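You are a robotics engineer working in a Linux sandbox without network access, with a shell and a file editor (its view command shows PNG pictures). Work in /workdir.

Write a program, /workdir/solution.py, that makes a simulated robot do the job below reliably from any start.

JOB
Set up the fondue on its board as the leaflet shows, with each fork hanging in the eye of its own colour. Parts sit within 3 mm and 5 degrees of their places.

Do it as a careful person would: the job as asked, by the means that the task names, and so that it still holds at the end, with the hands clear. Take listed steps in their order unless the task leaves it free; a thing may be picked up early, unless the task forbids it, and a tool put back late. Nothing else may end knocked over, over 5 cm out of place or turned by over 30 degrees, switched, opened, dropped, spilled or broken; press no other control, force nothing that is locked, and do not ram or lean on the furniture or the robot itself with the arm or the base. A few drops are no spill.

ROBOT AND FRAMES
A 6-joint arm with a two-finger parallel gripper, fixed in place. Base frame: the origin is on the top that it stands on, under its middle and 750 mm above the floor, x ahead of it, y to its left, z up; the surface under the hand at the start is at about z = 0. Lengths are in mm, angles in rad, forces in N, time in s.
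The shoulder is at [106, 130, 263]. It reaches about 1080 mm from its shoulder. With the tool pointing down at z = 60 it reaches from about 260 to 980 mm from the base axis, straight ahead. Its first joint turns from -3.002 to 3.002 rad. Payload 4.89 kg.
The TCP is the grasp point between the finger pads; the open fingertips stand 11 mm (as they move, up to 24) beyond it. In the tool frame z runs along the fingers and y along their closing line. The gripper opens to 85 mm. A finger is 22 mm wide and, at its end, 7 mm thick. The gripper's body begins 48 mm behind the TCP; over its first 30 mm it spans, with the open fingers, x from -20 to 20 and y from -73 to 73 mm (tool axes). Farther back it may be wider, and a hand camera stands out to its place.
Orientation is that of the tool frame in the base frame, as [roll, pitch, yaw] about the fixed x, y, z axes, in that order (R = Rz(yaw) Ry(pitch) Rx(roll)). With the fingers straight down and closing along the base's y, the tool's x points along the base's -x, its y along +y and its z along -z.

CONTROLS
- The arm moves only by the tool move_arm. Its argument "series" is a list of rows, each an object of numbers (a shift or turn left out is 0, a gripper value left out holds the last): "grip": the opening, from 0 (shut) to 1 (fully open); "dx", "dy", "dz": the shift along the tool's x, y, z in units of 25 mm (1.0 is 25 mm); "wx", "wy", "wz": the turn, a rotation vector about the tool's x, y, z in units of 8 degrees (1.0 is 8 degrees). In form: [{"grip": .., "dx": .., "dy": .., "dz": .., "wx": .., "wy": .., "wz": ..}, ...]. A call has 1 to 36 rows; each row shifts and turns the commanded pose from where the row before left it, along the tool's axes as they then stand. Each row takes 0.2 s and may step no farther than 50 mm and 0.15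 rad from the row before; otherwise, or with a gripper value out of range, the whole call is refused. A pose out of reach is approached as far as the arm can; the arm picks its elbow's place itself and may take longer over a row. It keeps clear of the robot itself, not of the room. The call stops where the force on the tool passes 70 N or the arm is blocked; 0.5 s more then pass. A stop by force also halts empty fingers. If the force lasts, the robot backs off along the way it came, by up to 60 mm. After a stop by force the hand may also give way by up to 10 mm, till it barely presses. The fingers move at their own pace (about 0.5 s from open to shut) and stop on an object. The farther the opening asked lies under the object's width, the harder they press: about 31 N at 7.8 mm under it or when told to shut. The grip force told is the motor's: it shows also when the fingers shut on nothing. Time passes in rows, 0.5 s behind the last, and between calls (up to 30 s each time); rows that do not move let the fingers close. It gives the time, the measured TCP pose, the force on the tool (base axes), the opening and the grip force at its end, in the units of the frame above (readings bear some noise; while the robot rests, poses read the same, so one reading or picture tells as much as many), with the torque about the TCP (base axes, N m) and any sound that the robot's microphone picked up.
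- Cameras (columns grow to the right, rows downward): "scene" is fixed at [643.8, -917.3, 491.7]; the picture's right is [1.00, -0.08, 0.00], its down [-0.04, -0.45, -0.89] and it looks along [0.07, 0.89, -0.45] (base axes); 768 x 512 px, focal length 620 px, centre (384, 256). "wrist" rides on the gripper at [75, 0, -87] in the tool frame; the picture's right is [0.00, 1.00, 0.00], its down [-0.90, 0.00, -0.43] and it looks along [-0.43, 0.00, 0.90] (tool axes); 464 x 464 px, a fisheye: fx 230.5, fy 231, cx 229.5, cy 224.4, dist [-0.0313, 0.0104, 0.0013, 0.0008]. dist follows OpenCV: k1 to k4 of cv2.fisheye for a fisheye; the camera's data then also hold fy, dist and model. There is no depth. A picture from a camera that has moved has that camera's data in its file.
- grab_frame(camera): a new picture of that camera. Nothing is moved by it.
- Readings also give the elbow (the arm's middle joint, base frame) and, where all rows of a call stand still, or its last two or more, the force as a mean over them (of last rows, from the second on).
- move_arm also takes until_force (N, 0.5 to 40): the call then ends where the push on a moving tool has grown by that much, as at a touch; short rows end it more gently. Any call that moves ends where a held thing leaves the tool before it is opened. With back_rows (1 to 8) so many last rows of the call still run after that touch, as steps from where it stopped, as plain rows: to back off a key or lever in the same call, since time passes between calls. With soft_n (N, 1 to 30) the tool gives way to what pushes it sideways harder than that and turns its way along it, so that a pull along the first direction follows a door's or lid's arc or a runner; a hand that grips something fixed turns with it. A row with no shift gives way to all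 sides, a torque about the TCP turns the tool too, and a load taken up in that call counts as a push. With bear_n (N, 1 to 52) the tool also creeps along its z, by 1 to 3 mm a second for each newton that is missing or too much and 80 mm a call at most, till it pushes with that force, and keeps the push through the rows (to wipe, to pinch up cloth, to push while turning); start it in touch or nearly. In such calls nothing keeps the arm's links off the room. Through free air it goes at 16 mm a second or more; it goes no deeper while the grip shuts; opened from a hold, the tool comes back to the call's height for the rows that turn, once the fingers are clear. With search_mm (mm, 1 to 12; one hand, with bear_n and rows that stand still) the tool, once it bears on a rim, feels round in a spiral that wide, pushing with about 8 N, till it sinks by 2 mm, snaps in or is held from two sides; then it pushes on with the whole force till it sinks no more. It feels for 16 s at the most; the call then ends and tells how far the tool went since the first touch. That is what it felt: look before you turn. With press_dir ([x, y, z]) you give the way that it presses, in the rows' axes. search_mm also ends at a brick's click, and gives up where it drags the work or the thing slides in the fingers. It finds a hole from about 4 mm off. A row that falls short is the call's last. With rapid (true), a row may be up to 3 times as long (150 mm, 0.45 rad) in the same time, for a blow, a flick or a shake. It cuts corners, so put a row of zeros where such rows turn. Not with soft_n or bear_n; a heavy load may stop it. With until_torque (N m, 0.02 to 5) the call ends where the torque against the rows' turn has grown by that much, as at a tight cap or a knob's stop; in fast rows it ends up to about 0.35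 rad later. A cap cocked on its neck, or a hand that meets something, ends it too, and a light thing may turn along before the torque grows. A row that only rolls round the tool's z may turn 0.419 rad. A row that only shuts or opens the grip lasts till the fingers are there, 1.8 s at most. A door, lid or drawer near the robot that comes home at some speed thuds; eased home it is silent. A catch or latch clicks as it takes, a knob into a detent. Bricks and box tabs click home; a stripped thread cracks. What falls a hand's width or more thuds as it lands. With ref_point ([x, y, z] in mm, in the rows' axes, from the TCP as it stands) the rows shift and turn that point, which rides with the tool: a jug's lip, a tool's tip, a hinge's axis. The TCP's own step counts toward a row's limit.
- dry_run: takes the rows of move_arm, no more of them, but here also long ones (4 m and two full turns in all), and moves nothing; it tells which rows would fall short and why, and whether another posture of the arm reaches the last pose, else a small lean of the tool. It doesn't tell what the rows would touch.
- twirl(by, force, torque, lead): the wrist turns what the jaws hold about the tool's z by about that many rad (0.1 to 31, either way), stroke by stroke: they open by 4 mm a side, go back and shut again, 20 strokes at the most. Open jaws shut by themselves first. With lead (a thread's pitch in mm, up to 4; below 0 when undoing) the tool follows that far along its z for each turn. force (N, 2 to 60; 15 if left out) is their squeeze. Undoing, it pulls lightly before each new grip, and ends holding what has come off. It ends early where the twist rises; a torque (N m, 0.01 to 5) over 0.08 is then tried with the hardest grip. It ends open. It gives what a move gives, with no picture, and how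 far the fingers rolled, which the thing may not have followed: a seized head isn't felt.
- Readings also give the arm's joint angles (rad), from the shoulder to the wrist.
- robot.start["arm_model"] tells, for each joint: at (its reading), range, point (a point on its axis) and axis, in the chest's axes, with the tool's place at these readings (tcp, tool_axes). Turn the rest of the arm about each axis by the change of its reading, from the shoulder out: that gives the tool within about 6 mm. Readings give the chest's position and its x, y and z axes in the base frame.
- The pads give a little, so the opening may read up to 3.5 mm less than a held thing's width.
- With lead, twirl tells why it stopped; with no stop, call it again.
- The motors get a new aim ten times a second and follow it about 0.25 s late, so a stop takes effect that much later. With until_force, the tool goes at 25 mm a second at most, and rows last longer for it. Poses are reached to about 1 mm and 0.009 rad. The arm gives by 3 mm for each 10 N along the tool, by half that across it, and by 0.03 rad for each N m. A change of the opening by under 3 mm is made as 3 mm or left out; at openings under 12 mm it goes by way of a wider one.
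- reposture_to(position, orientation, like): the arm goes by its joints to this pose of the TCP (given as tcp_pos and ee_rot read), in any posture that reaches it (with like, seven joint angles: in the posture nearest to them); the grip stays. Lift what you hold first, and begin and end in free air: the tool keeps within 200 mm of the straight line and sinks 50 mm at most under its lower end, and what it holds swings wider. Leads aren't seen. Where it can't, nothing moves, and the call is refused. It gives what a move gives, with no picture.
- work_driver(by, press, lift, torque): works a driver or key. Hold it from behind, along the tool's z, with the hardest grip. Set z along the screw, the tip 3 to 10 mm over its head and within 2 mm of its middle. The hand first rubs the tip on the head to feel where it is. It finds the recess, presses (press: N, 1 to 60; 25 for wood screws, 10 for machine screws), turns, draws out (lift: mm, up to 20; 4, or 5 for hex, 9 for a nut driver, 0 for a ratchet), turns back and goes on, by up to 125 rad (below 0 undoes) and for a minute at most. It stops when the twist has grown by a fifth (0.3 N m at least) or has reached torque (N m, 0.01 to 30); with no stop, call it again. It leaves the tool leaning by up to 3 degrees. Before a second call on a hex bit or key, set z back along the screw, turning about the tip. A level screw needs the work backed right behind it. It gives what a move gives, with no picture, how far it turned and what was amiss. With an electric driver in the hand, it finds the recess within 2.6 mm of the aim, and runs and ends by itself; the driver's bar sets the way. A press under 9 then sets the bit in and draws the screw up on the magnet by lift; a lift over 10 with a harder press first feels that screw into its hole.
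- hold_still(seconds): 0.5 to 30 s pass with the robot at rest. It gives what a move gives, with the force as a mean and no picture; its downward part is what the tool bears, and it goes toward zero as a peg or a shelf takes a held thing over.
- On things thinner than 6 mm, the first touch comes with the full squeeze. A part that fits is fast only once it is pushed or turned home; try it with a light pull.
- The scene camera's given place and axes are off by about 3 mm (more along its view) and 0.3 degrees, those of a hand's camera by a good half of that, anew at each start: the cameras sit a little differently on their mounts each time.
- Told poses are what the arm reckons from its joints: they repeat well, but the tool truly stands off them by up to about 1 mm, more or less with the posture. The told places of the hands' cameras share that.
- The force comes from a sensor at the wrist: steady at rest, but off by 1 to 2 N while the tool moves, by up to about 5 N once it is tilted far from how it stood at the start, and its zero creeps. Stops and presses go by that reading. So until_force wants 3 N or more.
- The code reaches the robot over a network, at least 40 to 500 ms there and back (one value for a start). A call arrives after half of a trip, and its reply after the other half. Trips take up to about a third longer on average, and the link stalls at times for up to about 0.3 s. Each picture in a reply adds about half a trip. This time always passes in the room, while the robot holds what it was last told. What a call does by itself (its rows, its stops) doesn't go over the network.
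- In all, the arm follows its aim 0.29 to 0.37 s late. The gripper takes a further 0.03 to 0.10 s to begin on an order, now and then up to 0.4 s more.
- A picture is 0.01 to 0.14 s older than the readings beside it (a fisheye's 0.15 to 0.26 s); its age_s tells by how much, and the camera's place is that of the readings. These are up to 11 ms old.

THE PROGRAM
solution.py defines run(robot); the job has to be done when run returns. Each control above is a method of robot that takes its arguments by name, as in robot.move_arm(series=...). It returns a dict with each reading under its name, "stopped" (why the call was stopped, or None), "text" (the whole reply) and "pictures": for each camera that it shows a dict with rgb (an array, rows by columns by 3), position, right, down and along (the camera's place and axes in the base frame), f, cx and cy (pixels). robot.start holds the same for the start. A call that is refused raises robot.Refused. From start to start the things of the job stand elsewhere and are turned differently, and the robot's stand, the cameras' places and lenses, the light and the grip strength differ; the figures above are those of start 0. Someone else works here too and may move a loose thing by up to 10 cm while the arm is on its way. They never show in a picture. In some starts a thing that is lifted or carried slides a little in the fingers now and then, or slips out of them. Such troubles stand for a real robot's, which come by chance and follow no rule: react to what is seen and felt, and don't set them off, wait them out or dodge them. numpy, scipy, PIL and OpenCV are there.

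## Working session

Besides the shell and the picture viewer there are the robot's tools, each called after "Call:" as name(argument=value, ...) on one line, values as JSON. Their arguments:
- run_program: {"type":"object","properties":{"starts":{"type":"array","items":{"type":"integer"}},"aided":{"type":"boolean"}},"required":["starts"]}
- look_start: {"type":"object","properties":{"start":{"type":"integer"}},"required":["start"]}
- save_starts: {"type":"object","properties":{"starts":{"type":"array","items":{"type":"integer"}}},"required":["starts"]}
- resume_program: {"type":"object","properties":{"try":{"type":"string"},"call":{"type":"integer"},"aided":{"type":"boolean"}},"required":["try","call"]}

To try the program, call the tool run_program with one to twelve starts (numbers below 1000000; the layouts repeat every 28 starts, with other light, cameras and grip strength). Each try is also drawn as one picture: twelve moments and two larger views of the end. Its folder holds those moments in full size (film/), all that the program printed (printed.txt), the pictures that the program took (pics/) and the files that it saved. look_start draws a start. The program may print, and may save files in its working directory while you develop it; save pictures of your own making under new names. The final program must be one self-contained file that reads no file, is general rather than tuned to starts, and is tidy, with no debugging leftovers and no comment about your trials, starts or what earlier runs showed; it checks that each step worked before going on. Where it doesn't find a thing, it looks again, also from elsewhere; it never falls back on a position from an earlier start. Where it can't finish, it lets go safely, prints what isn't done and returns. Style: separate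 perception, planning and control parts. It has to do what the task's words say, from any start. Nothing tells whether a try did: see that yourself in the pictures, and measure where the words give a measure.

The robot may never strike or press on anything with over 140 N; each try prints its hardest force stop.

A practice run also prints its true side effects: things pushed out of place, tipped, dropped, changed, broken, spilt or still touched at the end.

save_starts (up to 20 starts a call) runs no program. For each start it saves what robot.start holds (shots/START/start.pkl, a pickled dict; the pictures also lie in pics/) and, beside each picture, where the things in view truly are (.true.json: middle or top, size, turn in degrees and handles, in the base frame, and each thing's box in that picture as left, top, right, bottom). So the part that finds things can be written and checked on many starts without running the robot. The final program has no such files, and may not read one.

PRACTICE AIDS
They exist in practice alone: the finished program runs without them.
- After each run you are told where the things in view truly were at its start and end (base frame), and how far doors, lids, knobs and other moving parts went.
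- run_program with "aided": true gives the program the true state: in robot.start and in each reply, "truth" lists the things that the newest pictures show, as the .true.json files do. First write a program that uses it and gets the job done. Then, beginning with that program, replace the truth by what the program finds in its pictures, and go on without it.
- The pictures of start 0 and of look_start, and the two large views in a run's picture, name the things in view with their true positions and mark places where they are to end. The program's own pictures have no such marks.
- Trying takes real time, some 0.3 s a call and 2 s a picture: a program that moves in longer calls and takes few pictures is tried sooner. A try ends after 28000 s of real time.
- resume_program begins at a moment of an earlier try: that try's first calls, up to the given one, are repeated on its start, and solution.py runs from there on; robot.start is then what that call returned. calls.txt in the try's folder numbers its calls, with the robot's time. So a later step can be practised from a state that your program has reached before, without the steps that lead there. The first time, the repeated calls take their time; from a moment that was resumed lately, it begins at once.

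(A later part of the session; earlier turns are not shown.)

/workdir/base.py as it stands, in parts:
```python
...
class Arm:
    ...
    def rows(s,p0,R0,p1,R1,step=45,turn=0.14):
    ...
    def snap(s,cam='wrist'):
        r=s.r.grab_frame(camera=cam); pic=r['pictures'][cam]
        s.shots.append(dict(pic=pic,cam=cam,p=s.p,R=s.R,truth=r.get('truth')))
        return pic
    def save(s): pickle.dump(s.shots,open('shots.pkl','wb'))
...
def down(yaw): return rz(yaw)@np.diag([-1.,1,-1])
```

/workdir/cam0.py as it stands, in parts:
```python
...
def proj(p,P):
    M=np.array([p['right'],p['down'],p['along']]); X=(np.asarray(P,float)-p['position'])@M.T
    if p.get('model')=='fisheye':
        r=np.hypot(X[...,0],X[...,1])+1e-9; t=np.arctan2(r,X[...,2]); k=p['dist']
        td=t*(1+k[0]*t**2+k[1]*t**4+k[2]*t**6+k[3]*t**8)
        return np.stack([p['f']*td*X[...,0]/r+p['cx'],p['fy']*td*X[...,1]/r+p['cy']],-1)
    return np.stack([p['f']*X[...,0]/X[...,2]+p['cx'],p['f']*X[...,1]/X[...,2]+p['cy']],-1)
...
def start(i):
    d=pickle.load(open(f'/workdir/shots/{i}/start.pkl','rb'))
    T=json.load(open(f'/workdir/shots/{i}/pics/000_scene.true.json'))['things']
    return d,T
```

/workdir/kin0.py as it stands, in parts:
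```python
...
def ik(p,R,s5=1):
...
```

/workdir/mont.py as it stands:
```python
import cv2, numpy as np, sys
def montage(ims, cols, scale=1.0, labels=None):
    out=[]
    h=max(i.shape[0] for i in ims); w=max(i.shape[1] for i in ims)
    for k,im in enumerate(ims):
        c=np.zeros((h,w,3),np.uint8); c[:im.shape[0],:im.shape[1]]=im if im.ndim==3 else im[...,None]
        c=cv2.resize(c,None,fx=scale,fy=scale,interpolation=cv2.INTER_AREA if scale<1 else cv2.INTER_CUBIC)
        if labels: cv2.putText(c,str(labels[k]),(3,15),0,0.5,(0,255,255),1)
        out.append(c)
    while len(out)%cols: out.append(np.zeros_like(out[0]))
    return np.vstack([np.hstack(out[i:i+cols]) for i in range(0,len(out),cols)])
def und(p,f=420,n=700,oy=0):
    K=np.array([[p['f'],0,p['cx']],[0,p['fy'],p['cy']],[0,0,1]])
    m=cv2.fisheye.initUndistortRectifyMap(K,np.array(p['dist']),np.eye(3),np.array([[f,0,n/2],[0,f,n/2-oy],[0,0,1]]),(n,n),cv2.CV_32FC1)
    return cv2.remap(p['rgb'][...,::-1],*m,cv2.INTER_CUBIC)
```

View /workdir/v/a.png

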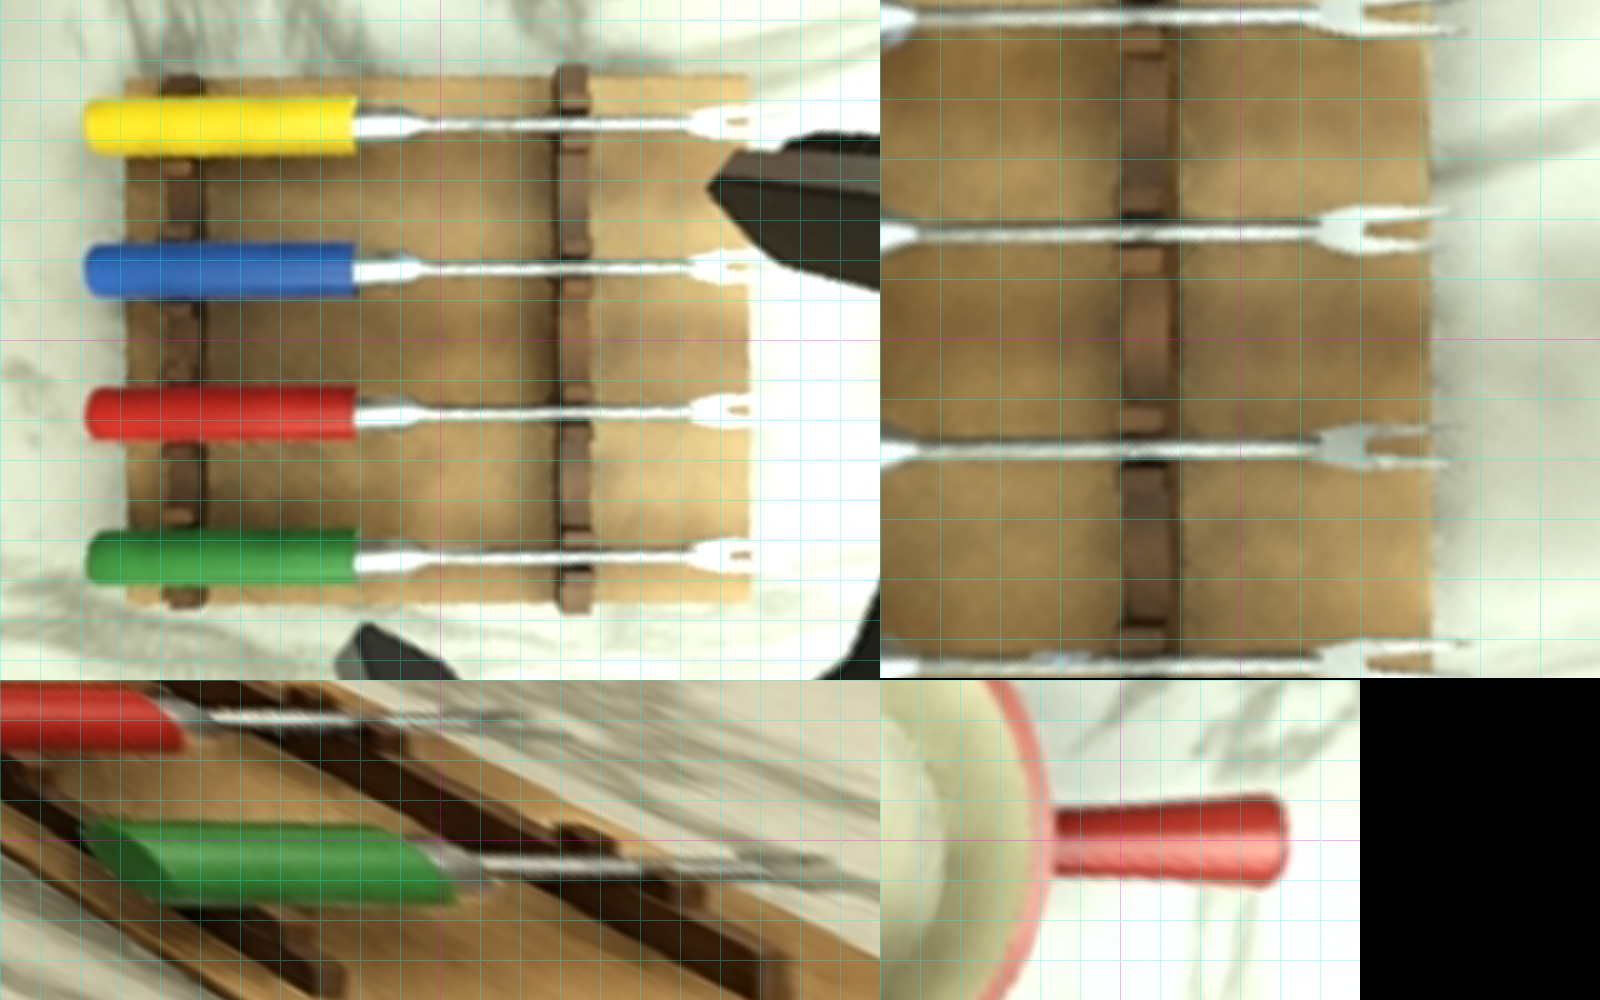

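View /workdir/v/b.png

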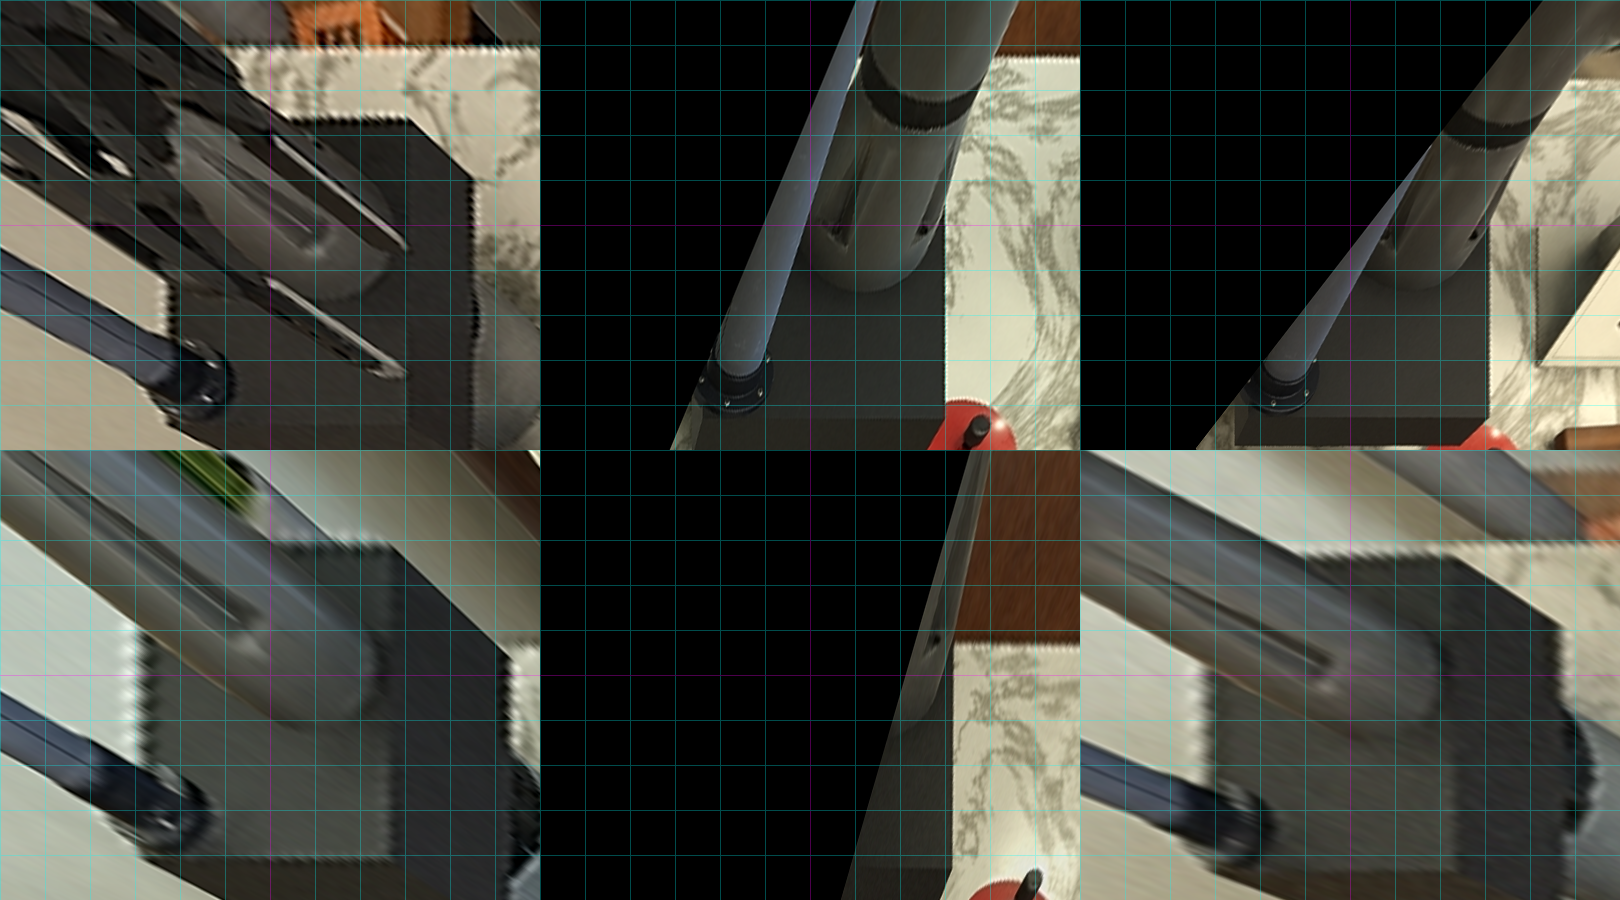

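```bash
cd /workdir; cat > e3.py <<'E'
def run(robot):
    a=Arm(robot)
    cp,cR=a.p,a.R
    def go(p,R,grip=None,extra=0,step=45,**kw):
        nonlocal cp,cR
        p=np.array(p,float); rows=a.rows(cp,cR,p,R,step)+[dict(dx=0.)]*extra
        if grip is not None: rows[0]['grip']=grip
        a.last=robot.move_arm(series=rows,**kw); cp,cR=p,R
        print('go',p,'err',a.p-p,np.degrees(Rot.from_matrix(a.R@R.T).as_rotvec()),a.last['contact_force'],a.last['stopped'],a.last['clock'])
        if a.last['stopped']: cp,cR=a.p,a.R
    def hold():
        a.last=robot.hold_still(seconds=1.0); print('  hold err',a.p-cp,np.degrees(Rot.from_matrix(a.R@cR.T).as_rotvec()),a.last['contact_force'])
    R=down(0)
    go([450,-150,300],R); hold()
    go([680,-330,200],R,grip=0); hold(); print(a.last['text']); print([k for k in a.last])
    a.snap()
    for d in [(0,0,-50),(1,0,0),(1,0,0),(0,1,0),(0,-.5,0),(0,-.5,0),(-2,0,0),(0,0,-1),(0,0,1),(0,0,0),(0,0,0),(0,0,-5),(0,0,-5),(0,0,-5)]:
        go(cp+d,R)
    hold()
    go([680,-330,40],R); go([680,-330,15],R,step=3,until_force=4); print(a.last['text']); hold()
    go([680,-330,40],R); go([680,-330,40],R,grip=58/85,extra=3);go([680,-330,10],R,step=1.5,until_force=4); hold(); print(a.last['finger_gap'])
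    go([680,-330,150],R); go([500,-200,400],R,grip=1)
    def dry(p,R):
        r=robot.dry_run(series=a.rows(a.p,a.R,np.array(p,float),R,100,.3)); print('dry',p,r)
    dry([250,-68,150],R); dry([210,-180,20],R); dry([1200,0,100],R)
    go([450,-250,500],R)
    q=ik(a.p,a.R,-1); print(q)
    Rr=down(np.pi); q=ik(a.p,Rr,-1); print(q)
    a.last=robot.reposture_to(position=list(a.p),orientation=list(Rot.from_matrix(Rr).as_euler('xyz')),like=list(np.insert(q,2,0))); print(a.last['text'])
    a.snap('scene'); cp,cR=a.p,a.R
    go([400,-250,300],Rr)
    dry([250,-68,30],Rr); dry([207,-82,30],Rr); dry([206,-175,20],Rr);dry([162,-234,20],Rr)
    go([300,-150,100],Rr); a.snap('scene'); a.snap()
    a.save()
E
(cat base.py; sed -n '2,/^if __name__/p' kin0.py | head -n -1; cat e3.py) > solution.py
```

```text
(no output)
```

Call:
run_program(starts=[10])

```text
start 10: the program ran to its end; ended at 60 s after 43 calls; force stops 0; side effects: none; picture: runs/006_start10/film.png
truly, at the start (base frame, mm): fondue board middle [539.0, -148.0, 68.0], turned 0.0 degrees; burner cup middle [989.0, -322.0, 12.0], turned -74.0 degrees; fuel tin middle [387.0, -338.0, 20.0], turned -15.0 degrees; flame ring middle [470.0, -335.0, 8.0], turned 114.0 degrees; snuffer middle [551.0, -383.0, 16.0], turned -149.0 degrees; iron stand middle [817.0, -358.0, 43.0], turned 77.0 degrees; fondue pot middle [849.0, -145.0, 36.0], turned 106.0 degrees; pot lid middle [250.0, -68.0, 20.0], turned -112.0 degrees; fondue fork middle [216.0, -351.0, 20.0], turned -102.0 degrees; fondue fork middle [223.0, -315.0, 20.0], turned -102.0 degrees; fondue fork middle [230.0, -280.0, 20.0], turned -102.0 degrees; fondue fork middle [238.0, -245.0, 20.0], turned -102.0 degrees; leaflet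 middle [608.0, 115.0, 133.0], turned -8.0 degrees; fork rest middle [225.0, -297.0, 12.0], turned 168.0 degrees
truly, at the end (base frame, mm): fondue board middle [539.0, -148.0, 68.0], turned 0.0 degrees; burner cup middle [989.0, -322.0, 12.0], turned -74.0 degrees; fuel tin middle [387.0, -338.0, 20.0], turned -15.0 degrees; flame ring middle [470.0, -335.0, 8.0], turned 114.0 degrees; snuffer middle [551.0, -383.0, 16.0], turned -149.0 degrees; iron stand middle [817.0, -358.0, 43.0], turned 77.0 degrees; fondue pot middle [849.0, -145.0, 36.0], turned 106.0 degrees; pot lid middle [250.0, -68.0, 20.0], turned -112.0 degrees; fondue fork middle [216.0, -351.0, 20.0], turned -102.0 degrees; fondue fork middle [223.0, -315.0, 20.0], turned -102.0 degrees; fondue fork middle [230.0, -280.0, 20.0], turned -102.0 degrees; fondue fork middle [238.0, -245.0, 20.0], turned -102.0 degrees; fork rest middle [225.0, -297.0, 12.0], turned 168.0 degrees
7  4.49 -1.57 -0.87]
clock: 54.5
tcp_pos: [447.8, -252.6, 499.4]
ee_rot: [-3.141, 0.002, -0.002]
contact_force: [0.0, 0.7, -0.4]
wrist_torque: [-0.1, -0.01, 0.0]
finger_gap: 85.2
finger_force: 0.1
joint angles: [-0.869, 0.389, 0.0, 0.963, 4.492, -1.573, -0.867]
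elbow: [169.1, -119.0, 656.0]
chest position: [-0.0, 0.1, 263.0]
chest axes: [[1.0, 0.0, 0.0], [0.0, 1.0, 0.0], [0.0, 0.0, 1.0]]
go [ 400. -250.  300.] err [ 25.6  -1.9 104.7] [ 0.03 -0.   -0.11] [0.1, 0.0, 0.5] None 56.5
dry [250, -68, 30] {'stopped': None, 'text': 'would fall short: row 1, 2, 3, 4, 5 (row 1: joint 4 at its end (1 is at the shoulder); short by 89.0 mm and 0.0 rad; another posture of the arm reaches the last pose)', 'would fall short': 'row 1, 2, 3, 4, 5 (row 1: joint 4 at its end (1 is at the shoulder); short by 89.0 mm and 0.0 rad; another posture of the arm reaches the last pose)', 'pictures': {}}
dry [207, -82, 30] {'stopped': None, 'text': 'would fall short: row 1, 2, 3, 4, 5 (row 1: joint 4 at its end (1 is at the shoulder); short by 91.0 mm and 0.0 rad; no clear posture reaches the last pose from here; it does with the tool turned by [0.262, 0.0, 0.0] rad about the base axes)', 'would fall short': 'row 1, 2, 3, 4, 5 (row 1: joint 4 at its end (1 is at the shoulder); short by 91.0 mm and 0.0 rad; no clear posture reaches the last pose from here; it does with the tool turned by [0.262, 0.0, 0.0] rad about the base axes)', 'pictures': {}}
dry [206, -175, 20] {'stopped': None, 'text': 'would fall short: row 1, 2, 3, 4, 5 (row 1: joint 4 at its end (1 is at the shoulder); short by 88.0 mm and 0.0 rad; another posture of the arm reaches the last pose)', 'would fall short': 'row 1, 2, 3, 4, 5 (row 1: joint 4 at its end (1 is at the shoulder); short by 88.0 mm and 0.0 rad; another posture of the arm reaches the last pose)', 'pictures': {}}
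dry [162, -234, 20] {'stopped': None, 'text': 'would fall short: row 1, 2, 3, 4, 5 (row 1: joint 4 at its end (1 is at the shoulder); short by 91.0 mm and 0.0 rad; no clear posture reaches the last pose from here; it does with the tool turned by [-0.192, 0.192, 0.0] rad about the base axes)', 'would fall short': 'row 1, 2, 3, 4, 5 (row 1: joint 4 at its end (1 is at the shoulder); short by 91.0 mm and 0.0 rad; no clear posture reaches the last pose from here; it does with the tool turned by [-0.192, 0.192, 0.0] rad about the base axes)', 'pictures': {}}
go [ 300. -150.  100.] err [ 125.2 -101.2  303.7] [ 0.32  0.52 -0.12] [0.1, 0.2, 0.9] None 59.0
```

```bash
cd /workdir; cat runs/006_start10/printed.txt | cut -c1-900 | head -75
```

```text
go [ 450. -150.  300.] err [ 0.6 -0.5 -0.1] [ 0.09 -0.   -0.03] [-0.2, -0.2, 0.1] None 1.6
  hold err [ 0.6 -0.1 -0.1] [-0.02  0.   -0.03] [-0.1, 0.0, 0.0]
go [ 680. -330.  200.] err [ 0.5 -0.3 -0.8] [0.21 0.4  0.02] [-0.5, 0.0, 0.4] None 5.8
  hold err [ 0.4 -0.2 -0.4] [-0.03  0.23  0.03] [-0.3, 0.1, 0.5]
clock: 7.6
tcp_pos: [680.4, -330.2, 199.6]
ee_rot: [-3.141, -0.004, -3.141]
contact_force: [-0.3, 0.1, 0.5]
mean force: [-0.42, 0.02, 0.59]
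wrist_torque: [-0.02, -0.04, 0.0]
finger_gap: 0.0
finger_force: 23.9
joint angles: [-0.681, 0.597, 0.0, 1.429, 2.023, 1.573, -0.679]
elbow: [250.1, -144.8, 615.0]
chest position: [-0.0, 0.1, 263.0]
chest axes: [[1.0, 0.0, 0.0], [0.0, 1.0, 0.0], [0.0, 0.0, 1.0]]
['stopped', 'text', 'clock', 'tcp_pos', 'ee_rot', 'contact_force', 'mean force', 'wrist_torque', 'finger_gap', 'finger_force', 'joint angles', 'elbow', 'chest position', 'chest axes', 'pictures']
go [ 680. -330.  150.] err [ 0.7 -0.2 -0.4] [0.09 0.29 0.03] [-0.5, 0.5, 0.8] None 9.5
go [ 681. -330.  150.] err [ 0.5  0.6 -0.4] [-0.03  0.23  0.03] [-0.7, 0.1, 0.4] None 10.8
go [ 682. -330.  150.] err [ 1.   0.3 -0.5] [-0.03  0.23  0.03] [-0.2, 0.4, 0.1] None 11.9
go [ 682. -329.  150.] err [ 0.3 -0.1 -0.4] [-0.03  0.23  0.03] [0.0, 0.0, 0.3] None 13.1
go [ 682.  -329.5  150. ] err [ 1.2  0.2 -0.7] [-0.03  0.23  0.03] [0.0, 0.1, 0.2] None 14.3
go [ 682. -330.  150.] err [ 1.2  0.7 -0.6] [-0.03  0.23  0.03] [0.1, 0.0, 0.0] None 15.5
go [ 680. -330.  150.] err [ 0.9 -0.3 -0.6] [-0.03  0.23  0.03] [-0.3, -0.2, 0.0] None 16.7
go [ 680. -330.  149.] err [ 0.8 -0.2 -0.7] [-0.03  0.23  0.03] [-0.3, -0.4, 0.3] None 17.9
go [ 680. -330.  150.] err [ 0.9 -0.4 -0.8] [-0.03  0.23  0.03] [-0.3, -0.1, 0.5] None 19.1
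go [ 680. -330.  150.] err [ 0.9 -0.3 -0.9] [-0.03  0.23  0.03] [-0.3, 0.3, 0.6] None 20.2
go [ 680. -330.  150.] err [ 0.9 -0.3 -0.8] [-0.03  0.23  0.03] [-0.4, 0.1, 0.5] None 21.4
go [ 680. -330.  145.] err [0.8 0.  0. ] [-0.03  0.23  0.03] [-0.3, 0.2, 0.4] None 22.6
go [ 680. -330.  140.] err [ 0.7 -0.2 -0.3] [-0.03  0.23  0.03] [-0.3, 0.5, 0.8] None 23.8
go [ 680. -330.  135.] err [ 0.7 -0.1 -0.3] [-0.03  0.23  0.03] [-0.2, 0.5, 0.4] None 25.0
  hold err [ 0.7 -0.1 -0.3] [-0.03  0.23  0.03] [0.0, 0.5, 0.6]
go [ 680. -330.   40.] err [ 0.4  0.4 -0.2] [0.09 0.29 0.03] [0.1, 0.2, 0.5] None 28.4
go [ 680. -330.   15.] err [0.6 0.4 8.7] [0.09 0.23 0.03] [-0.1, -0.1, 1.8] stopped in row 8: the force on the tool changed by as much as was asked; the commanded pose now lies on the row's line, as far along as the tool got 30.9
clock: 30.9
tcp_pos: [680.6, -329.6, 23.7]
ee_rot: [3.14, -0.004, -3.141]
contact_force: [-0.1, -0.1, 1.8]
wrist_torque: [0.0, -0.03, 0.0]
finger_gap: 0.0
finger_force: 24.6
joint angles: [-0.681, 0.841, 0.0, 1.527, 2.365, 1.573, -0.679]
elbow: [311.0, -194.0, 547.0]
joints allow a turn about the tool's z of: [3.665, -2.269]
chest position: [-0.0, 0.1, 263.0]
chest axes: [[1.0, 0.0, 0.0], [0.0, 1.0, 0.0], [0.0, 0.0, 1.0]]
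stopped in row 8: the force on the tool changed by as much as was asked; the commanded pose now lies on the row's line, as far along as the tool got
  hold err [0. 0. 0.] [-0.13 -0.    0.  ] [-0.2, -0.2, 1.1]
go [ 680. -330.   40.] err [-0.1  0.5 -0.5] [-0.32 -0.11 -0.03] [-0.2, -0.2, 0.1] None 34.0
go [ 680. -330.   40.] err [ 0.   0.5 -0.5] [-0.32 -0.11 -0.03] [-0.3, -0.2, 0.2] None 36.2
go [ 680. -330.   10.] err [0.4 0.3 9. ] [-0.21 -0.11 -0.03] [0.5, 0.6, 1.6] stopped in row 17: the force on the tool changed by as much as was asked; the commanded pose now lies on the row's line, as far along as the tool got 40.4
  hold err [ 0.  -0.1  0. ] [-0.11  0.   -0.  ] [0.0, 1.0, 1.1]
58.5
go [ 680. -330.  150.] err [-0.4 -0.7  0.1] [ 0.32 -0.29 -0.02] [0.2, 0.7, -0.3] None 43.8
go [ 500. -200.  400.] err [-1.2 -1.8 -0.7] [ 0.21 -0.4  -0.03] [0.0, 0.1, 0.1] None 46.4
dry [250, -68, 150] {'stopped': None, 'text': "would fall short: row 4 (row 4: the arm would meet the robot's body; short by 16.0 mm and 0.0 rad; no clear posture reaches the last pose from here; it does with the tool turned by [-0.262, 0.0, 0.0] rad about the base axes)", 'would fall short': "row 4 (row 4: the arm would meet the robot's body; short by 16.0 mm and 0.0 rad; no clear posture reaches the last pose from here; it does with the tool turned by [-0.262, 0.0, 0.0] rad about the base axes)", 'pictures': {}}
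dry [210, -180, 20] {'stopped': None, 'text': "would fall short: row 5 (row 5: the arm would meet the robot's body; short by 79.0 mm and 0.0 rad; another posture of the arm reaches the last pose)", 'would fall short': "row 5 (row 5: the arm would meet the robot's body; short by 79.0 mm and 0.0 rad; another posture of the arm reaches the last pose)", 'pictures': {}}
dry [1200, 0, 100] {'stopped': None, 'text': 'would fall short: row 6, 7, 8 (row 6: joint 3 at its end (1 is at the shoulder); short by 63.0 mm and 0.0 rad; no clear posture reaches the last pose from here)', 'would fall short': 'row 6, 7, 8 (row 6: joint 3 at its end (1 is at the shoulder); short by 63.0 mm and 0.0 rad; no clear posture reaches the last pose from here)', 'pictures': {}}
go [ 450. -250.  500.] err [-1.7 -2.5 -0.9] [ 0.26 -0.4  -0.03] [0.8, 0.5, 0.0] None 49.0
[-0.87  0.39  0.97  4.5  -1.56  2.27]
[-0.87  0.39  0.97  4.49 -1.57 -0.87]
clock: 54.5
tcp_pos: [447.8, -252.6, 499.4]
ee_rot: [-3.141, 0.002, -0.002]
contact_force: [0.0, 0.7, -0.4]
wrist_torque: [-0.1, -0.01, 0.0]
finger_gap: 85.2
finger_force: 0.1
joint angles: [-0.869, 0.389, 0.0, 0.963, 4.492, -1.573, -0.867]
elbow: [169.1, -119.0, 656.0]
chest position: [-0.0, 0.1, 263.0]
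chest axes: [[1.0, 0.0, 0.0], [0.0, 1.0, 0.0], [0.0, 0.0, 1.0]]
go [ 400. -250.  300.] err [ 25.6  -1.9 104.7] [ 0.03 -0.   -0.11] [0.1, 0.0, 0.5] None 56.5
dry [250, -68, 30] {'stopped': None, 'text': 'would fall short: row 1, 2, 3, 4, 5 (row 1: joint 4 at its end (1 is at the shoulder); short by 89.0 mm and 0.0 rad; another posture of the arm reaches the last pose)', 'would fall short': 'row 1, 2, 3, 4, 5 (row 1: joint 4 at its end (1 is at the shoulder); short by 89.0 mm and 0.0 rad; another posture of the arm reaches the last pose)', 'pictures': {}}
dry [207, -82, 30] {'stopped': None, 'text': 'would fall short: row 1, 2, 3, 4, 5 (row 1: joint 4 at its end (1 is at the shoulder); short by 91.0 mm and 0.0 rad; no clear posture reaches the last pose from here; it does with the tool turned by [0.262, 0.0, 0.0] rad about the base axes)', 'would fall short': 'row 1, 2, 3, 4, 5 (row 1: joint 4 at its end (1 is at the shoulder); short by 91.0 mm and 0.0 rad; no clear posture reaches the last pose from here; it does with the tool turned by [0.262, 0.0, 0.0] rad about the base axes)', 'pictures': {}}
```

```bash
cd /workdir; mkdir -p src; cat > src/a_head.py <<'E'
"""Sets up the fondue set on its board, in the order of the leaflet.

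Parts of this file: geometry helpers, the set's measures, perception, planning, control, the job.
Lengths are in mm and angles in rad. A pose is a 4 x 4 matrix in the base frame.
"""
from dataclasses import dataclass, field

import cv2
import numpy as np
from scipy.spatial.transform import Rotation

# ======================================================================================
# Geometry helpers
# ======================================================================================

X, Y, Z = np.eye(3)
DEG = np.pi / 180
TURN = 2 * np.pi


def unit(v):
    v = np.asarray(v, float)
    return v / (np.linalg.norm(v, axis=-1, keepdims=True) + 1e-12)


def pose(position=(0, 0, 0), rotation=np.eye(3)):
    T = np.eye(4)
    T[:3, :3], T[:3, 3] = rotation, position
    return T


def shift(x=0.0, y=0.0, z=0.0):
    return pose((x, y, z))


def spin(axis, angle):
    return pose(rotation=Rotation.from_rotvec(np.asarray(axis, float) * angle).as_matrix())


def step(delta):
    """The pose made of a shift (first three) and a rotation vector (last three)."""
    return pose(delta[:3], Rotation.from_rotvec(delta[3:]).as_matrix())


def difference(A, B):
    """The shift and rotation vector that lead from A to B, in A's axes."""
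    D = inverse(A) @ B
    return np.r_[D[:3, 3], Rotation.from_matrix(D[:3, :3]).as_rotvec()]


def inverse(T):
    return pose(-T[:3, :3].T @ T[:3, 3], T[:3, :3].T)


def carry(T, points):
    return np.asarray(points, float) @ T[:3, :3].T + T[:3, 3]


def moved(T, by):
    return pose(T[:3, 3] + by, T[:3, :3])


def flat(x, y, z=0.0, yaw=0.0):
    return shift(x, y, z) @ spin(Z, yaw)


def yaw_of(T):
    return np.arctan2(T[1, 0], T[0, 0])


def lean_of(T):
    return np.arccos(np.clip(T[2, 2], -1, 1))


def wrap(angle, period=TURN):
    return (angle + period / 2) % period - period / 2


def heading(angle):
    return np.stack([np.cos(angle), np.sin(angle), np.zeros_like(angle)], -1)


def hand_down(yaw=0.0, lean=0.0):
    """Fingers down, with the camera looking toward yaw; a positive lean points them away from yaw."""
    return spin(Z, yaw) @ spin(Y, lean + np.pi)


def fingertip(gap):
    """How far the fingertips stand beyond the TCP; the fingers swing on parallel links."""
    return np.sqrt(57.5 ** 2 - (gap / 2 - 5.5) ** 2) - 33.2


@dataclass
class Box:
    frame: np.ndarray
    low: tuple
    high: tuple

    def placed(self, T):
        return Box(T @ self.frame, self.low, self.high)

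    def distance(self, points):
        p = carry(inverse(self.frame), points)
        d = np.maximum(self.low - p, p - self.high)
        return np.linalg.norm(np.maximum(d, 0), axis=-1) + np.minimum(d.max(-1), 0)

    def hides(self, points, eye):
        back = inverse(self.frame)
        p = carry(back, points)
        d = carry(back, eye) - p + 1e-9
        a, b = (self.low - p) / d, (self.high - p) / d
        return np.maximum(np.minimum(a, b).max(-1), 0) < np.minimum(np.maximum(a, b).min(-1), 1)


@dataclass
class Tube:
    """A cylinder round its frame's z axis, hollow if it has a bore."""
    frame: np.ndarray
    radius: float
    low: float
    high: float
    bore: float = -1e3

    def placed(self, T):
        return Tube(T @ self.frame, self.radius, self.low, self.high, self.bore)

    def distance(self, points):
        p = carry(inverse(self.frame), points)
        r = np.hypot(p[..., 0], p[..., 1])
        a = np.maximum(r - self.radius, self.bore - r)
        b = np.maximum(self.low - p[..., 2], p[..., 2] - self.high)
        return np.hypot(np.maximum(a, 0), np.maximum(b, 0)) + np.minimum(np.maximum(a, b), 0)

    def hides(self, points, eye, skin=0.8):
        back = inverse(self.frame)
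        p = carry(back, points)
        d = carry(back, eye) - p + 1e-9
        a, b = (self.low + skin - p[:, 2]) / d[:, 2], (self.high - skin - p[:, 2]) / d[:, 2]
        t0, t1 = np.maximum(np.minimum(a, b), 0), np.minimum(np.maximum(a, b), 1)
        nearest = np.clip(-np.sum(p[:, :2] * d[:, :2], 1) / np.sum(d[:, :2] ** 2, 1), t0, t1)
        r0, r1, rn = (np.linalg.norm(p[:, :2] + t[:, None] * d[:, :2], axis=1) for t in (t0, t1, nearest))
        return (t0 < t1) & (rn < self.radius - skin) & (np.maximum(r0, r1) > self.bore + skin)


ORIGIN = np.eye(4)
E
cat > src/d_kin.py <<'E'


# ======================================================================================
# Planning: kinematics and clearance
# ======================================================================================

class Kinematics:
    """Closed-form kinematics of the arm, for many postures at once."""

    def __init__(self, start):
        model = start["arm_model"]
        at, points = np.array(model["at"]), np.array(model["point"])
        side, reach = heading(at[0] + np.pi / 2), np.array(model["axis"][5])

        def in_plane(v):
            return np.linalg.norm(v - side * (v @ side))

        self.base = points[0] + start["chest position"]
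        self.upper = in_plane(points[3] - points[1])
        self.fore = in_plane(points[4] - points[3])
        self.offset = (points[5] - points[0]) @ side
        self.link = abs((points[6] - points[5]) @ reach)
        self.tool = (model["tcp"] - points[5]) @ model["axis"][6]
        self.limits = np.delete(np.array(model["range"]), 2, axis=0)

    def links(self, q):
        """For postures (n, 6): the sideways axis, elbow, three wrist points and tool poses."""
        q = np.atleast_2d(q)
        out, side = heading(q[:, 0]), heading(q[:, 0] + np.pi / 2)

        def swing(angle):
            return np.sin(angle)[:, None] * out + np.cos(angle)[:, None] * Z

        pitch = q[:, 1] + q[:, 2] - q[:, 3]
        link = swing(pitch + np.pi / 2)
        elbow = self.base + self.upper * swing(q[:, 1])
        first = elbow + self.fore * swing(q[:, 1] + q[:, 2])
        second = first + self.offset * side
        third = second + self.link * link
        z = np.cos(q[:, 4:5]) * side - np.sin(q[:, 4:5]) * swing(pitch)
        x = -np.cos(q[:, 5:6]) * link - np.sin(q[:, 5:6]) * np.cross(z, link)
        T = np.tile(np.eye(4), (len(q), 1, 1))
        T[:, :3] = np.stack([x, np.cross(z, x), z, third + self.tool * z], -1)
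        return side, elbow, first, second, third, T

    def forward(self, q):
        return self.links(q)[-1]

    def solve(self, T, wrist):
        """Postures for poses (n, 4, 4), with the wrist bent to the side +1 or -1; NaN where there is none."""
        T = np.asarray(T).reshape(-1, 4, 4)
        x, z = T[:, :3, 0], T[:, :3, 2]
        centre = T[:, :3, 3] - self.tool * z - self.base
        with np.errstate(invalid="ignore", divide="ignore"):
            q1 = np.arctan2(centre[:, 1], centre[:, 0]) - np.arcsin(self.offset / np.hypot(*centre[:, :2].T))
            out, side = heading(q1), heading(q1 + np.pi / 2)
            q5 = wrist * np.arccos(np.sum(side * z, 1))
            pitch = np.arctan2(-wrist * np.sum(z * out, 1), -wrist * z[:, 2])
            link = np.cos(pitch)[:, None] * out - np.sin(pitch)[:, None] * Z
            first = centre - self.link * link
            a, b = np.sum(first * out, 1), first[:, 2]
            q3 = np.arccos((a * a + b * b - self.upper ** 2 - self.fore ** 2) / (2 * self.upper * self.fore))
        q2 = np.arctan2(a, b) - np.arctan2(self.fore * np.sin(q3), self.upper + self.fore * np.cos(q3))
        q6 = np.arctan2(-np.sum(x * np.cross(z, link), 1), -np.sum(x * link, 1))
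        middle = self.limits.mean(1)
        return middle + wrap(np.stack([q1, q2, q3, q2 + q3 - pitch, q5, q6], 1) - middle)

    def slack(self, q):
        """The angle left to the nearest joint limit or stretched-out posture."""
        room = np.minimum(q - self.limits[:, 0], self.limits[:, 1] - q)
        room[..., 2] = np.minimum(room[..., 2], q[..., 2] - 0.15)
        return np.nan_to_num(np.minimum(room.min(-1), np.abs(q[..., 4]) - 0.25), nan=-1.0)


def finger_balls(gap):
    """Balls (x, y, z, radius) in the tool frame that cover the finger pads."""
    tip = fingertip(gap)
    return np.array([(x, s * (gap / 2 + 4), tip - back, 5) for s in (-1, 1) for x in (-6.5, 6.5)
                     for back in (5, 15, 26)])


def hand_balls(gap):
    """Balls that cover the finger links, the gripper's body and its camera."""
    tip = fingertip(gap)
    balls = [(0, 0, z, 40) for z in (-105, -130, -155)] + [(84, 0, -103, 24), (54, 0, -118, 20)]
    for s in (-1, 1):
        balls += [(x, s * (gap / 2 + 8), tip - 36, 9) for x in (-6, 6)]
        balls += [(0, s * (gap / 2 + 10), tip - 53, 18), (0, s * (36 + gap / 4), -62, 19), (0, s * 18, -70, 24)]
    return np.array(balls, float)


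ROBOT_STAND = [Box(ORIGIN, (-125, -218, 55), (152, 115, 104)), Tube(ORIGIN, 105, 0, 60),
               Tube(shift(60), 76, 100, 200), Tube(shift(60), 62, 200, 330), Tube(shift(-85, -175), 30, 100, 1200)]


def segment_distance(points, a, b):
    """Distances of points (n, m, 3) from the segments a to b (n, 3)."""
    ab = (b - a)[:, None]
    p = points - a[:, None]
    t = np.clip(np.sum(p * ab, -1) / np.sum(ab * ab, -1), 0, 1)
    return np.linalg.norm(p - t[..., None] * ab, axis=-1)


class Clearance:
    """How far the arm, the hand and a load stay beyond their safe distances from everything."""
    ARM_MARGIN, HAND_MARGIN, FINGER_MARGIN, LOAD_MARGIN, SELF_MARGIN = 14, 5, 1, 12, 14

    def __init__(self, kinematics, solids):
        self.kin, self.solids = kinematics, list(solids)

    def arm_balls(self, q):
        side, elbow, first, second, third, T = self.kin.links(q)
        link, z = unit(third - second), T[:, :3, 2]
        balls = [(elbow + (first - elbow) * t + 7 * side, 43) for t in (0.3, 0.45, 0.6, 0.72, 0.84)]
        balls += [(first + side * d, 45) for d in (-12, 25, 65)]
        balls += [(second + link * d, 44) for d in (-18, 15, 50)]
        balls += [(third + z * d, 43) for d in (-18, 20, 55)]
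        return np.stack([b[0] for b in balls], 1), np.array([b[1] for b in balls], float), (side, elbow, first, T)

    def __call__(self, q, gap, load=None):
        """The least spare distance for each of the postures q; below zero is too close."""
        arm, arm_r, (side, elbow, first, T) = self.arm_balls(q)
        groups = [(hand_balls(gap), self.HAND_MARGIN), (finger_balls(gap), self.FINGER_MARGIN)]
        if load is not None:
            groups.append((load, self.LOAD_MARGIN))
        local = np.vstack([g[0] for g in groups])
        riding = np.einsum("nij,mj->nmi", T[:, :3, :3], local[:, :3]) + T[:, None, :3, 3]
        centres, radii = np.concatenate([arm, riding], 1), np.r_[arm_r, local[:, 3]]
        margins = np.concatenate([np.full(len(arm_r), self.ARM_MARGIN)] + [np.full(len(g), m) for g, m in groups])
        is_pad = margins == self.FINGER_MARGIN

        things = np.where(is_pad, centres[..., 2] + 40, centres[..., 2])
        for solid in self.solids:
            things = np.minimum(things, solid.distance(centres))
        spare = things - radii - margins + np.where(is_pad, 0.0, 0.0)

        body = np.min([solid.distance(centres) for solid in ROBOT_STAND], 0)
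        base = np.broadcast_to(self.kin.base, side.shape)
        body = np.minimum(body, segment_distance(centres, base, base + 140 * side) - 62)
        upper = segment_distance(centres, base + 138 * side, elbow + 138 * side) - 52
        body[:, 5:] = np.minimum(body, upper)[:, 5:]
        fore = segment_distance(riding, elbow + 7 * side, first + 7 * side) - 42
        body[:, len(arm_r):] = np.minimum(body[:, len(arm_r):], fore)
        return np.minimum(spare, body - radii - self.SELF_MARGIN).min(1)
E
cat src/a_head.py src/d_kin.py > lib.py; cat > t1.py <<'E'
from lib import *
from cam0 import proj, start, montage, pickle
ims=[]
for i in (1,3,5,4,10,7):
    d,T=start(i); k=Kinematics(d); q=np.delete(d['joint angles'],2)
    if i==1: print(vars(k)); print(k.forward(q),d['tcp_pos'],k.solve(k.forward(q),1),q)
    c=Clearance(k,[]); arm,r,(s,e,f,TT)=c.arm_balls(q); p=d['pictures']['scene']
    print(c(q[None],85))
    L=np.vstack([hand_balls(85),finger_balls(85)]); C=np.vstack([arm[0],carry(TT[0],L[:,:3])]); R=np.r_[r,L[:,3]]
    im=cv2.resize(p['rgb'][...,::-1],None,fx=3,fy=3,interpolation=cv2.INTER_CUBIC); im=(255*(im/255.)**.6).astype(np.uint8)
    for cc,rr in zip(C,R):
        u=proj(p,cc)*3; cv2.circle(im,(int(u[0]),int(u[1])),int(3*rr*p['f']/((cc-p['position'])@p['along'])),(0,255,0),1)
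    u=(proj(p,d['tcp_pos'])*3).astype(int); ims.append(im[max(0,u[1]-440):u[1]+60,max(0,u[0]-250):u[0]+250])
cv2.imwrite('v/a.png',montage(ims,3))
E
python3 t1.py
```

```text
{'base': array([ 60.1,  -0.1, 263. ]), 'upper': np.float64(425.0650379259265), 'fore': np.float64(392.00674235087513), 'offset': np.float64(133.96423774799598), 'link': np.float64(99.95113), 'tool': np.float64(242.05787999999998), 'limits': array([[-2.97,  2.97],
       [-1.66,  1.95],
       [ 0.03,  2.86],
       [-1.15,  4.76],
       [-2.97,  2.97],
       [-3.05,  3.05]])}
[[[  -1.      0.      0.    524.38]
  [  -0.      1.     -0.   -370.67]
  [  -0.     -0.     -1.    278.03]
  [   0.      0.      0.      1.  ]]] [524.0, -370.4, 277.9] [[-0.9   0.28  1.69  1.97  1.57 -0.9 ]] [-0.9   0.28  1.69  1.97  1.57 -0.9 ]
[79.22]
[79.4]
[85.87]
[87.61]
[87.61]
[82.55]
```

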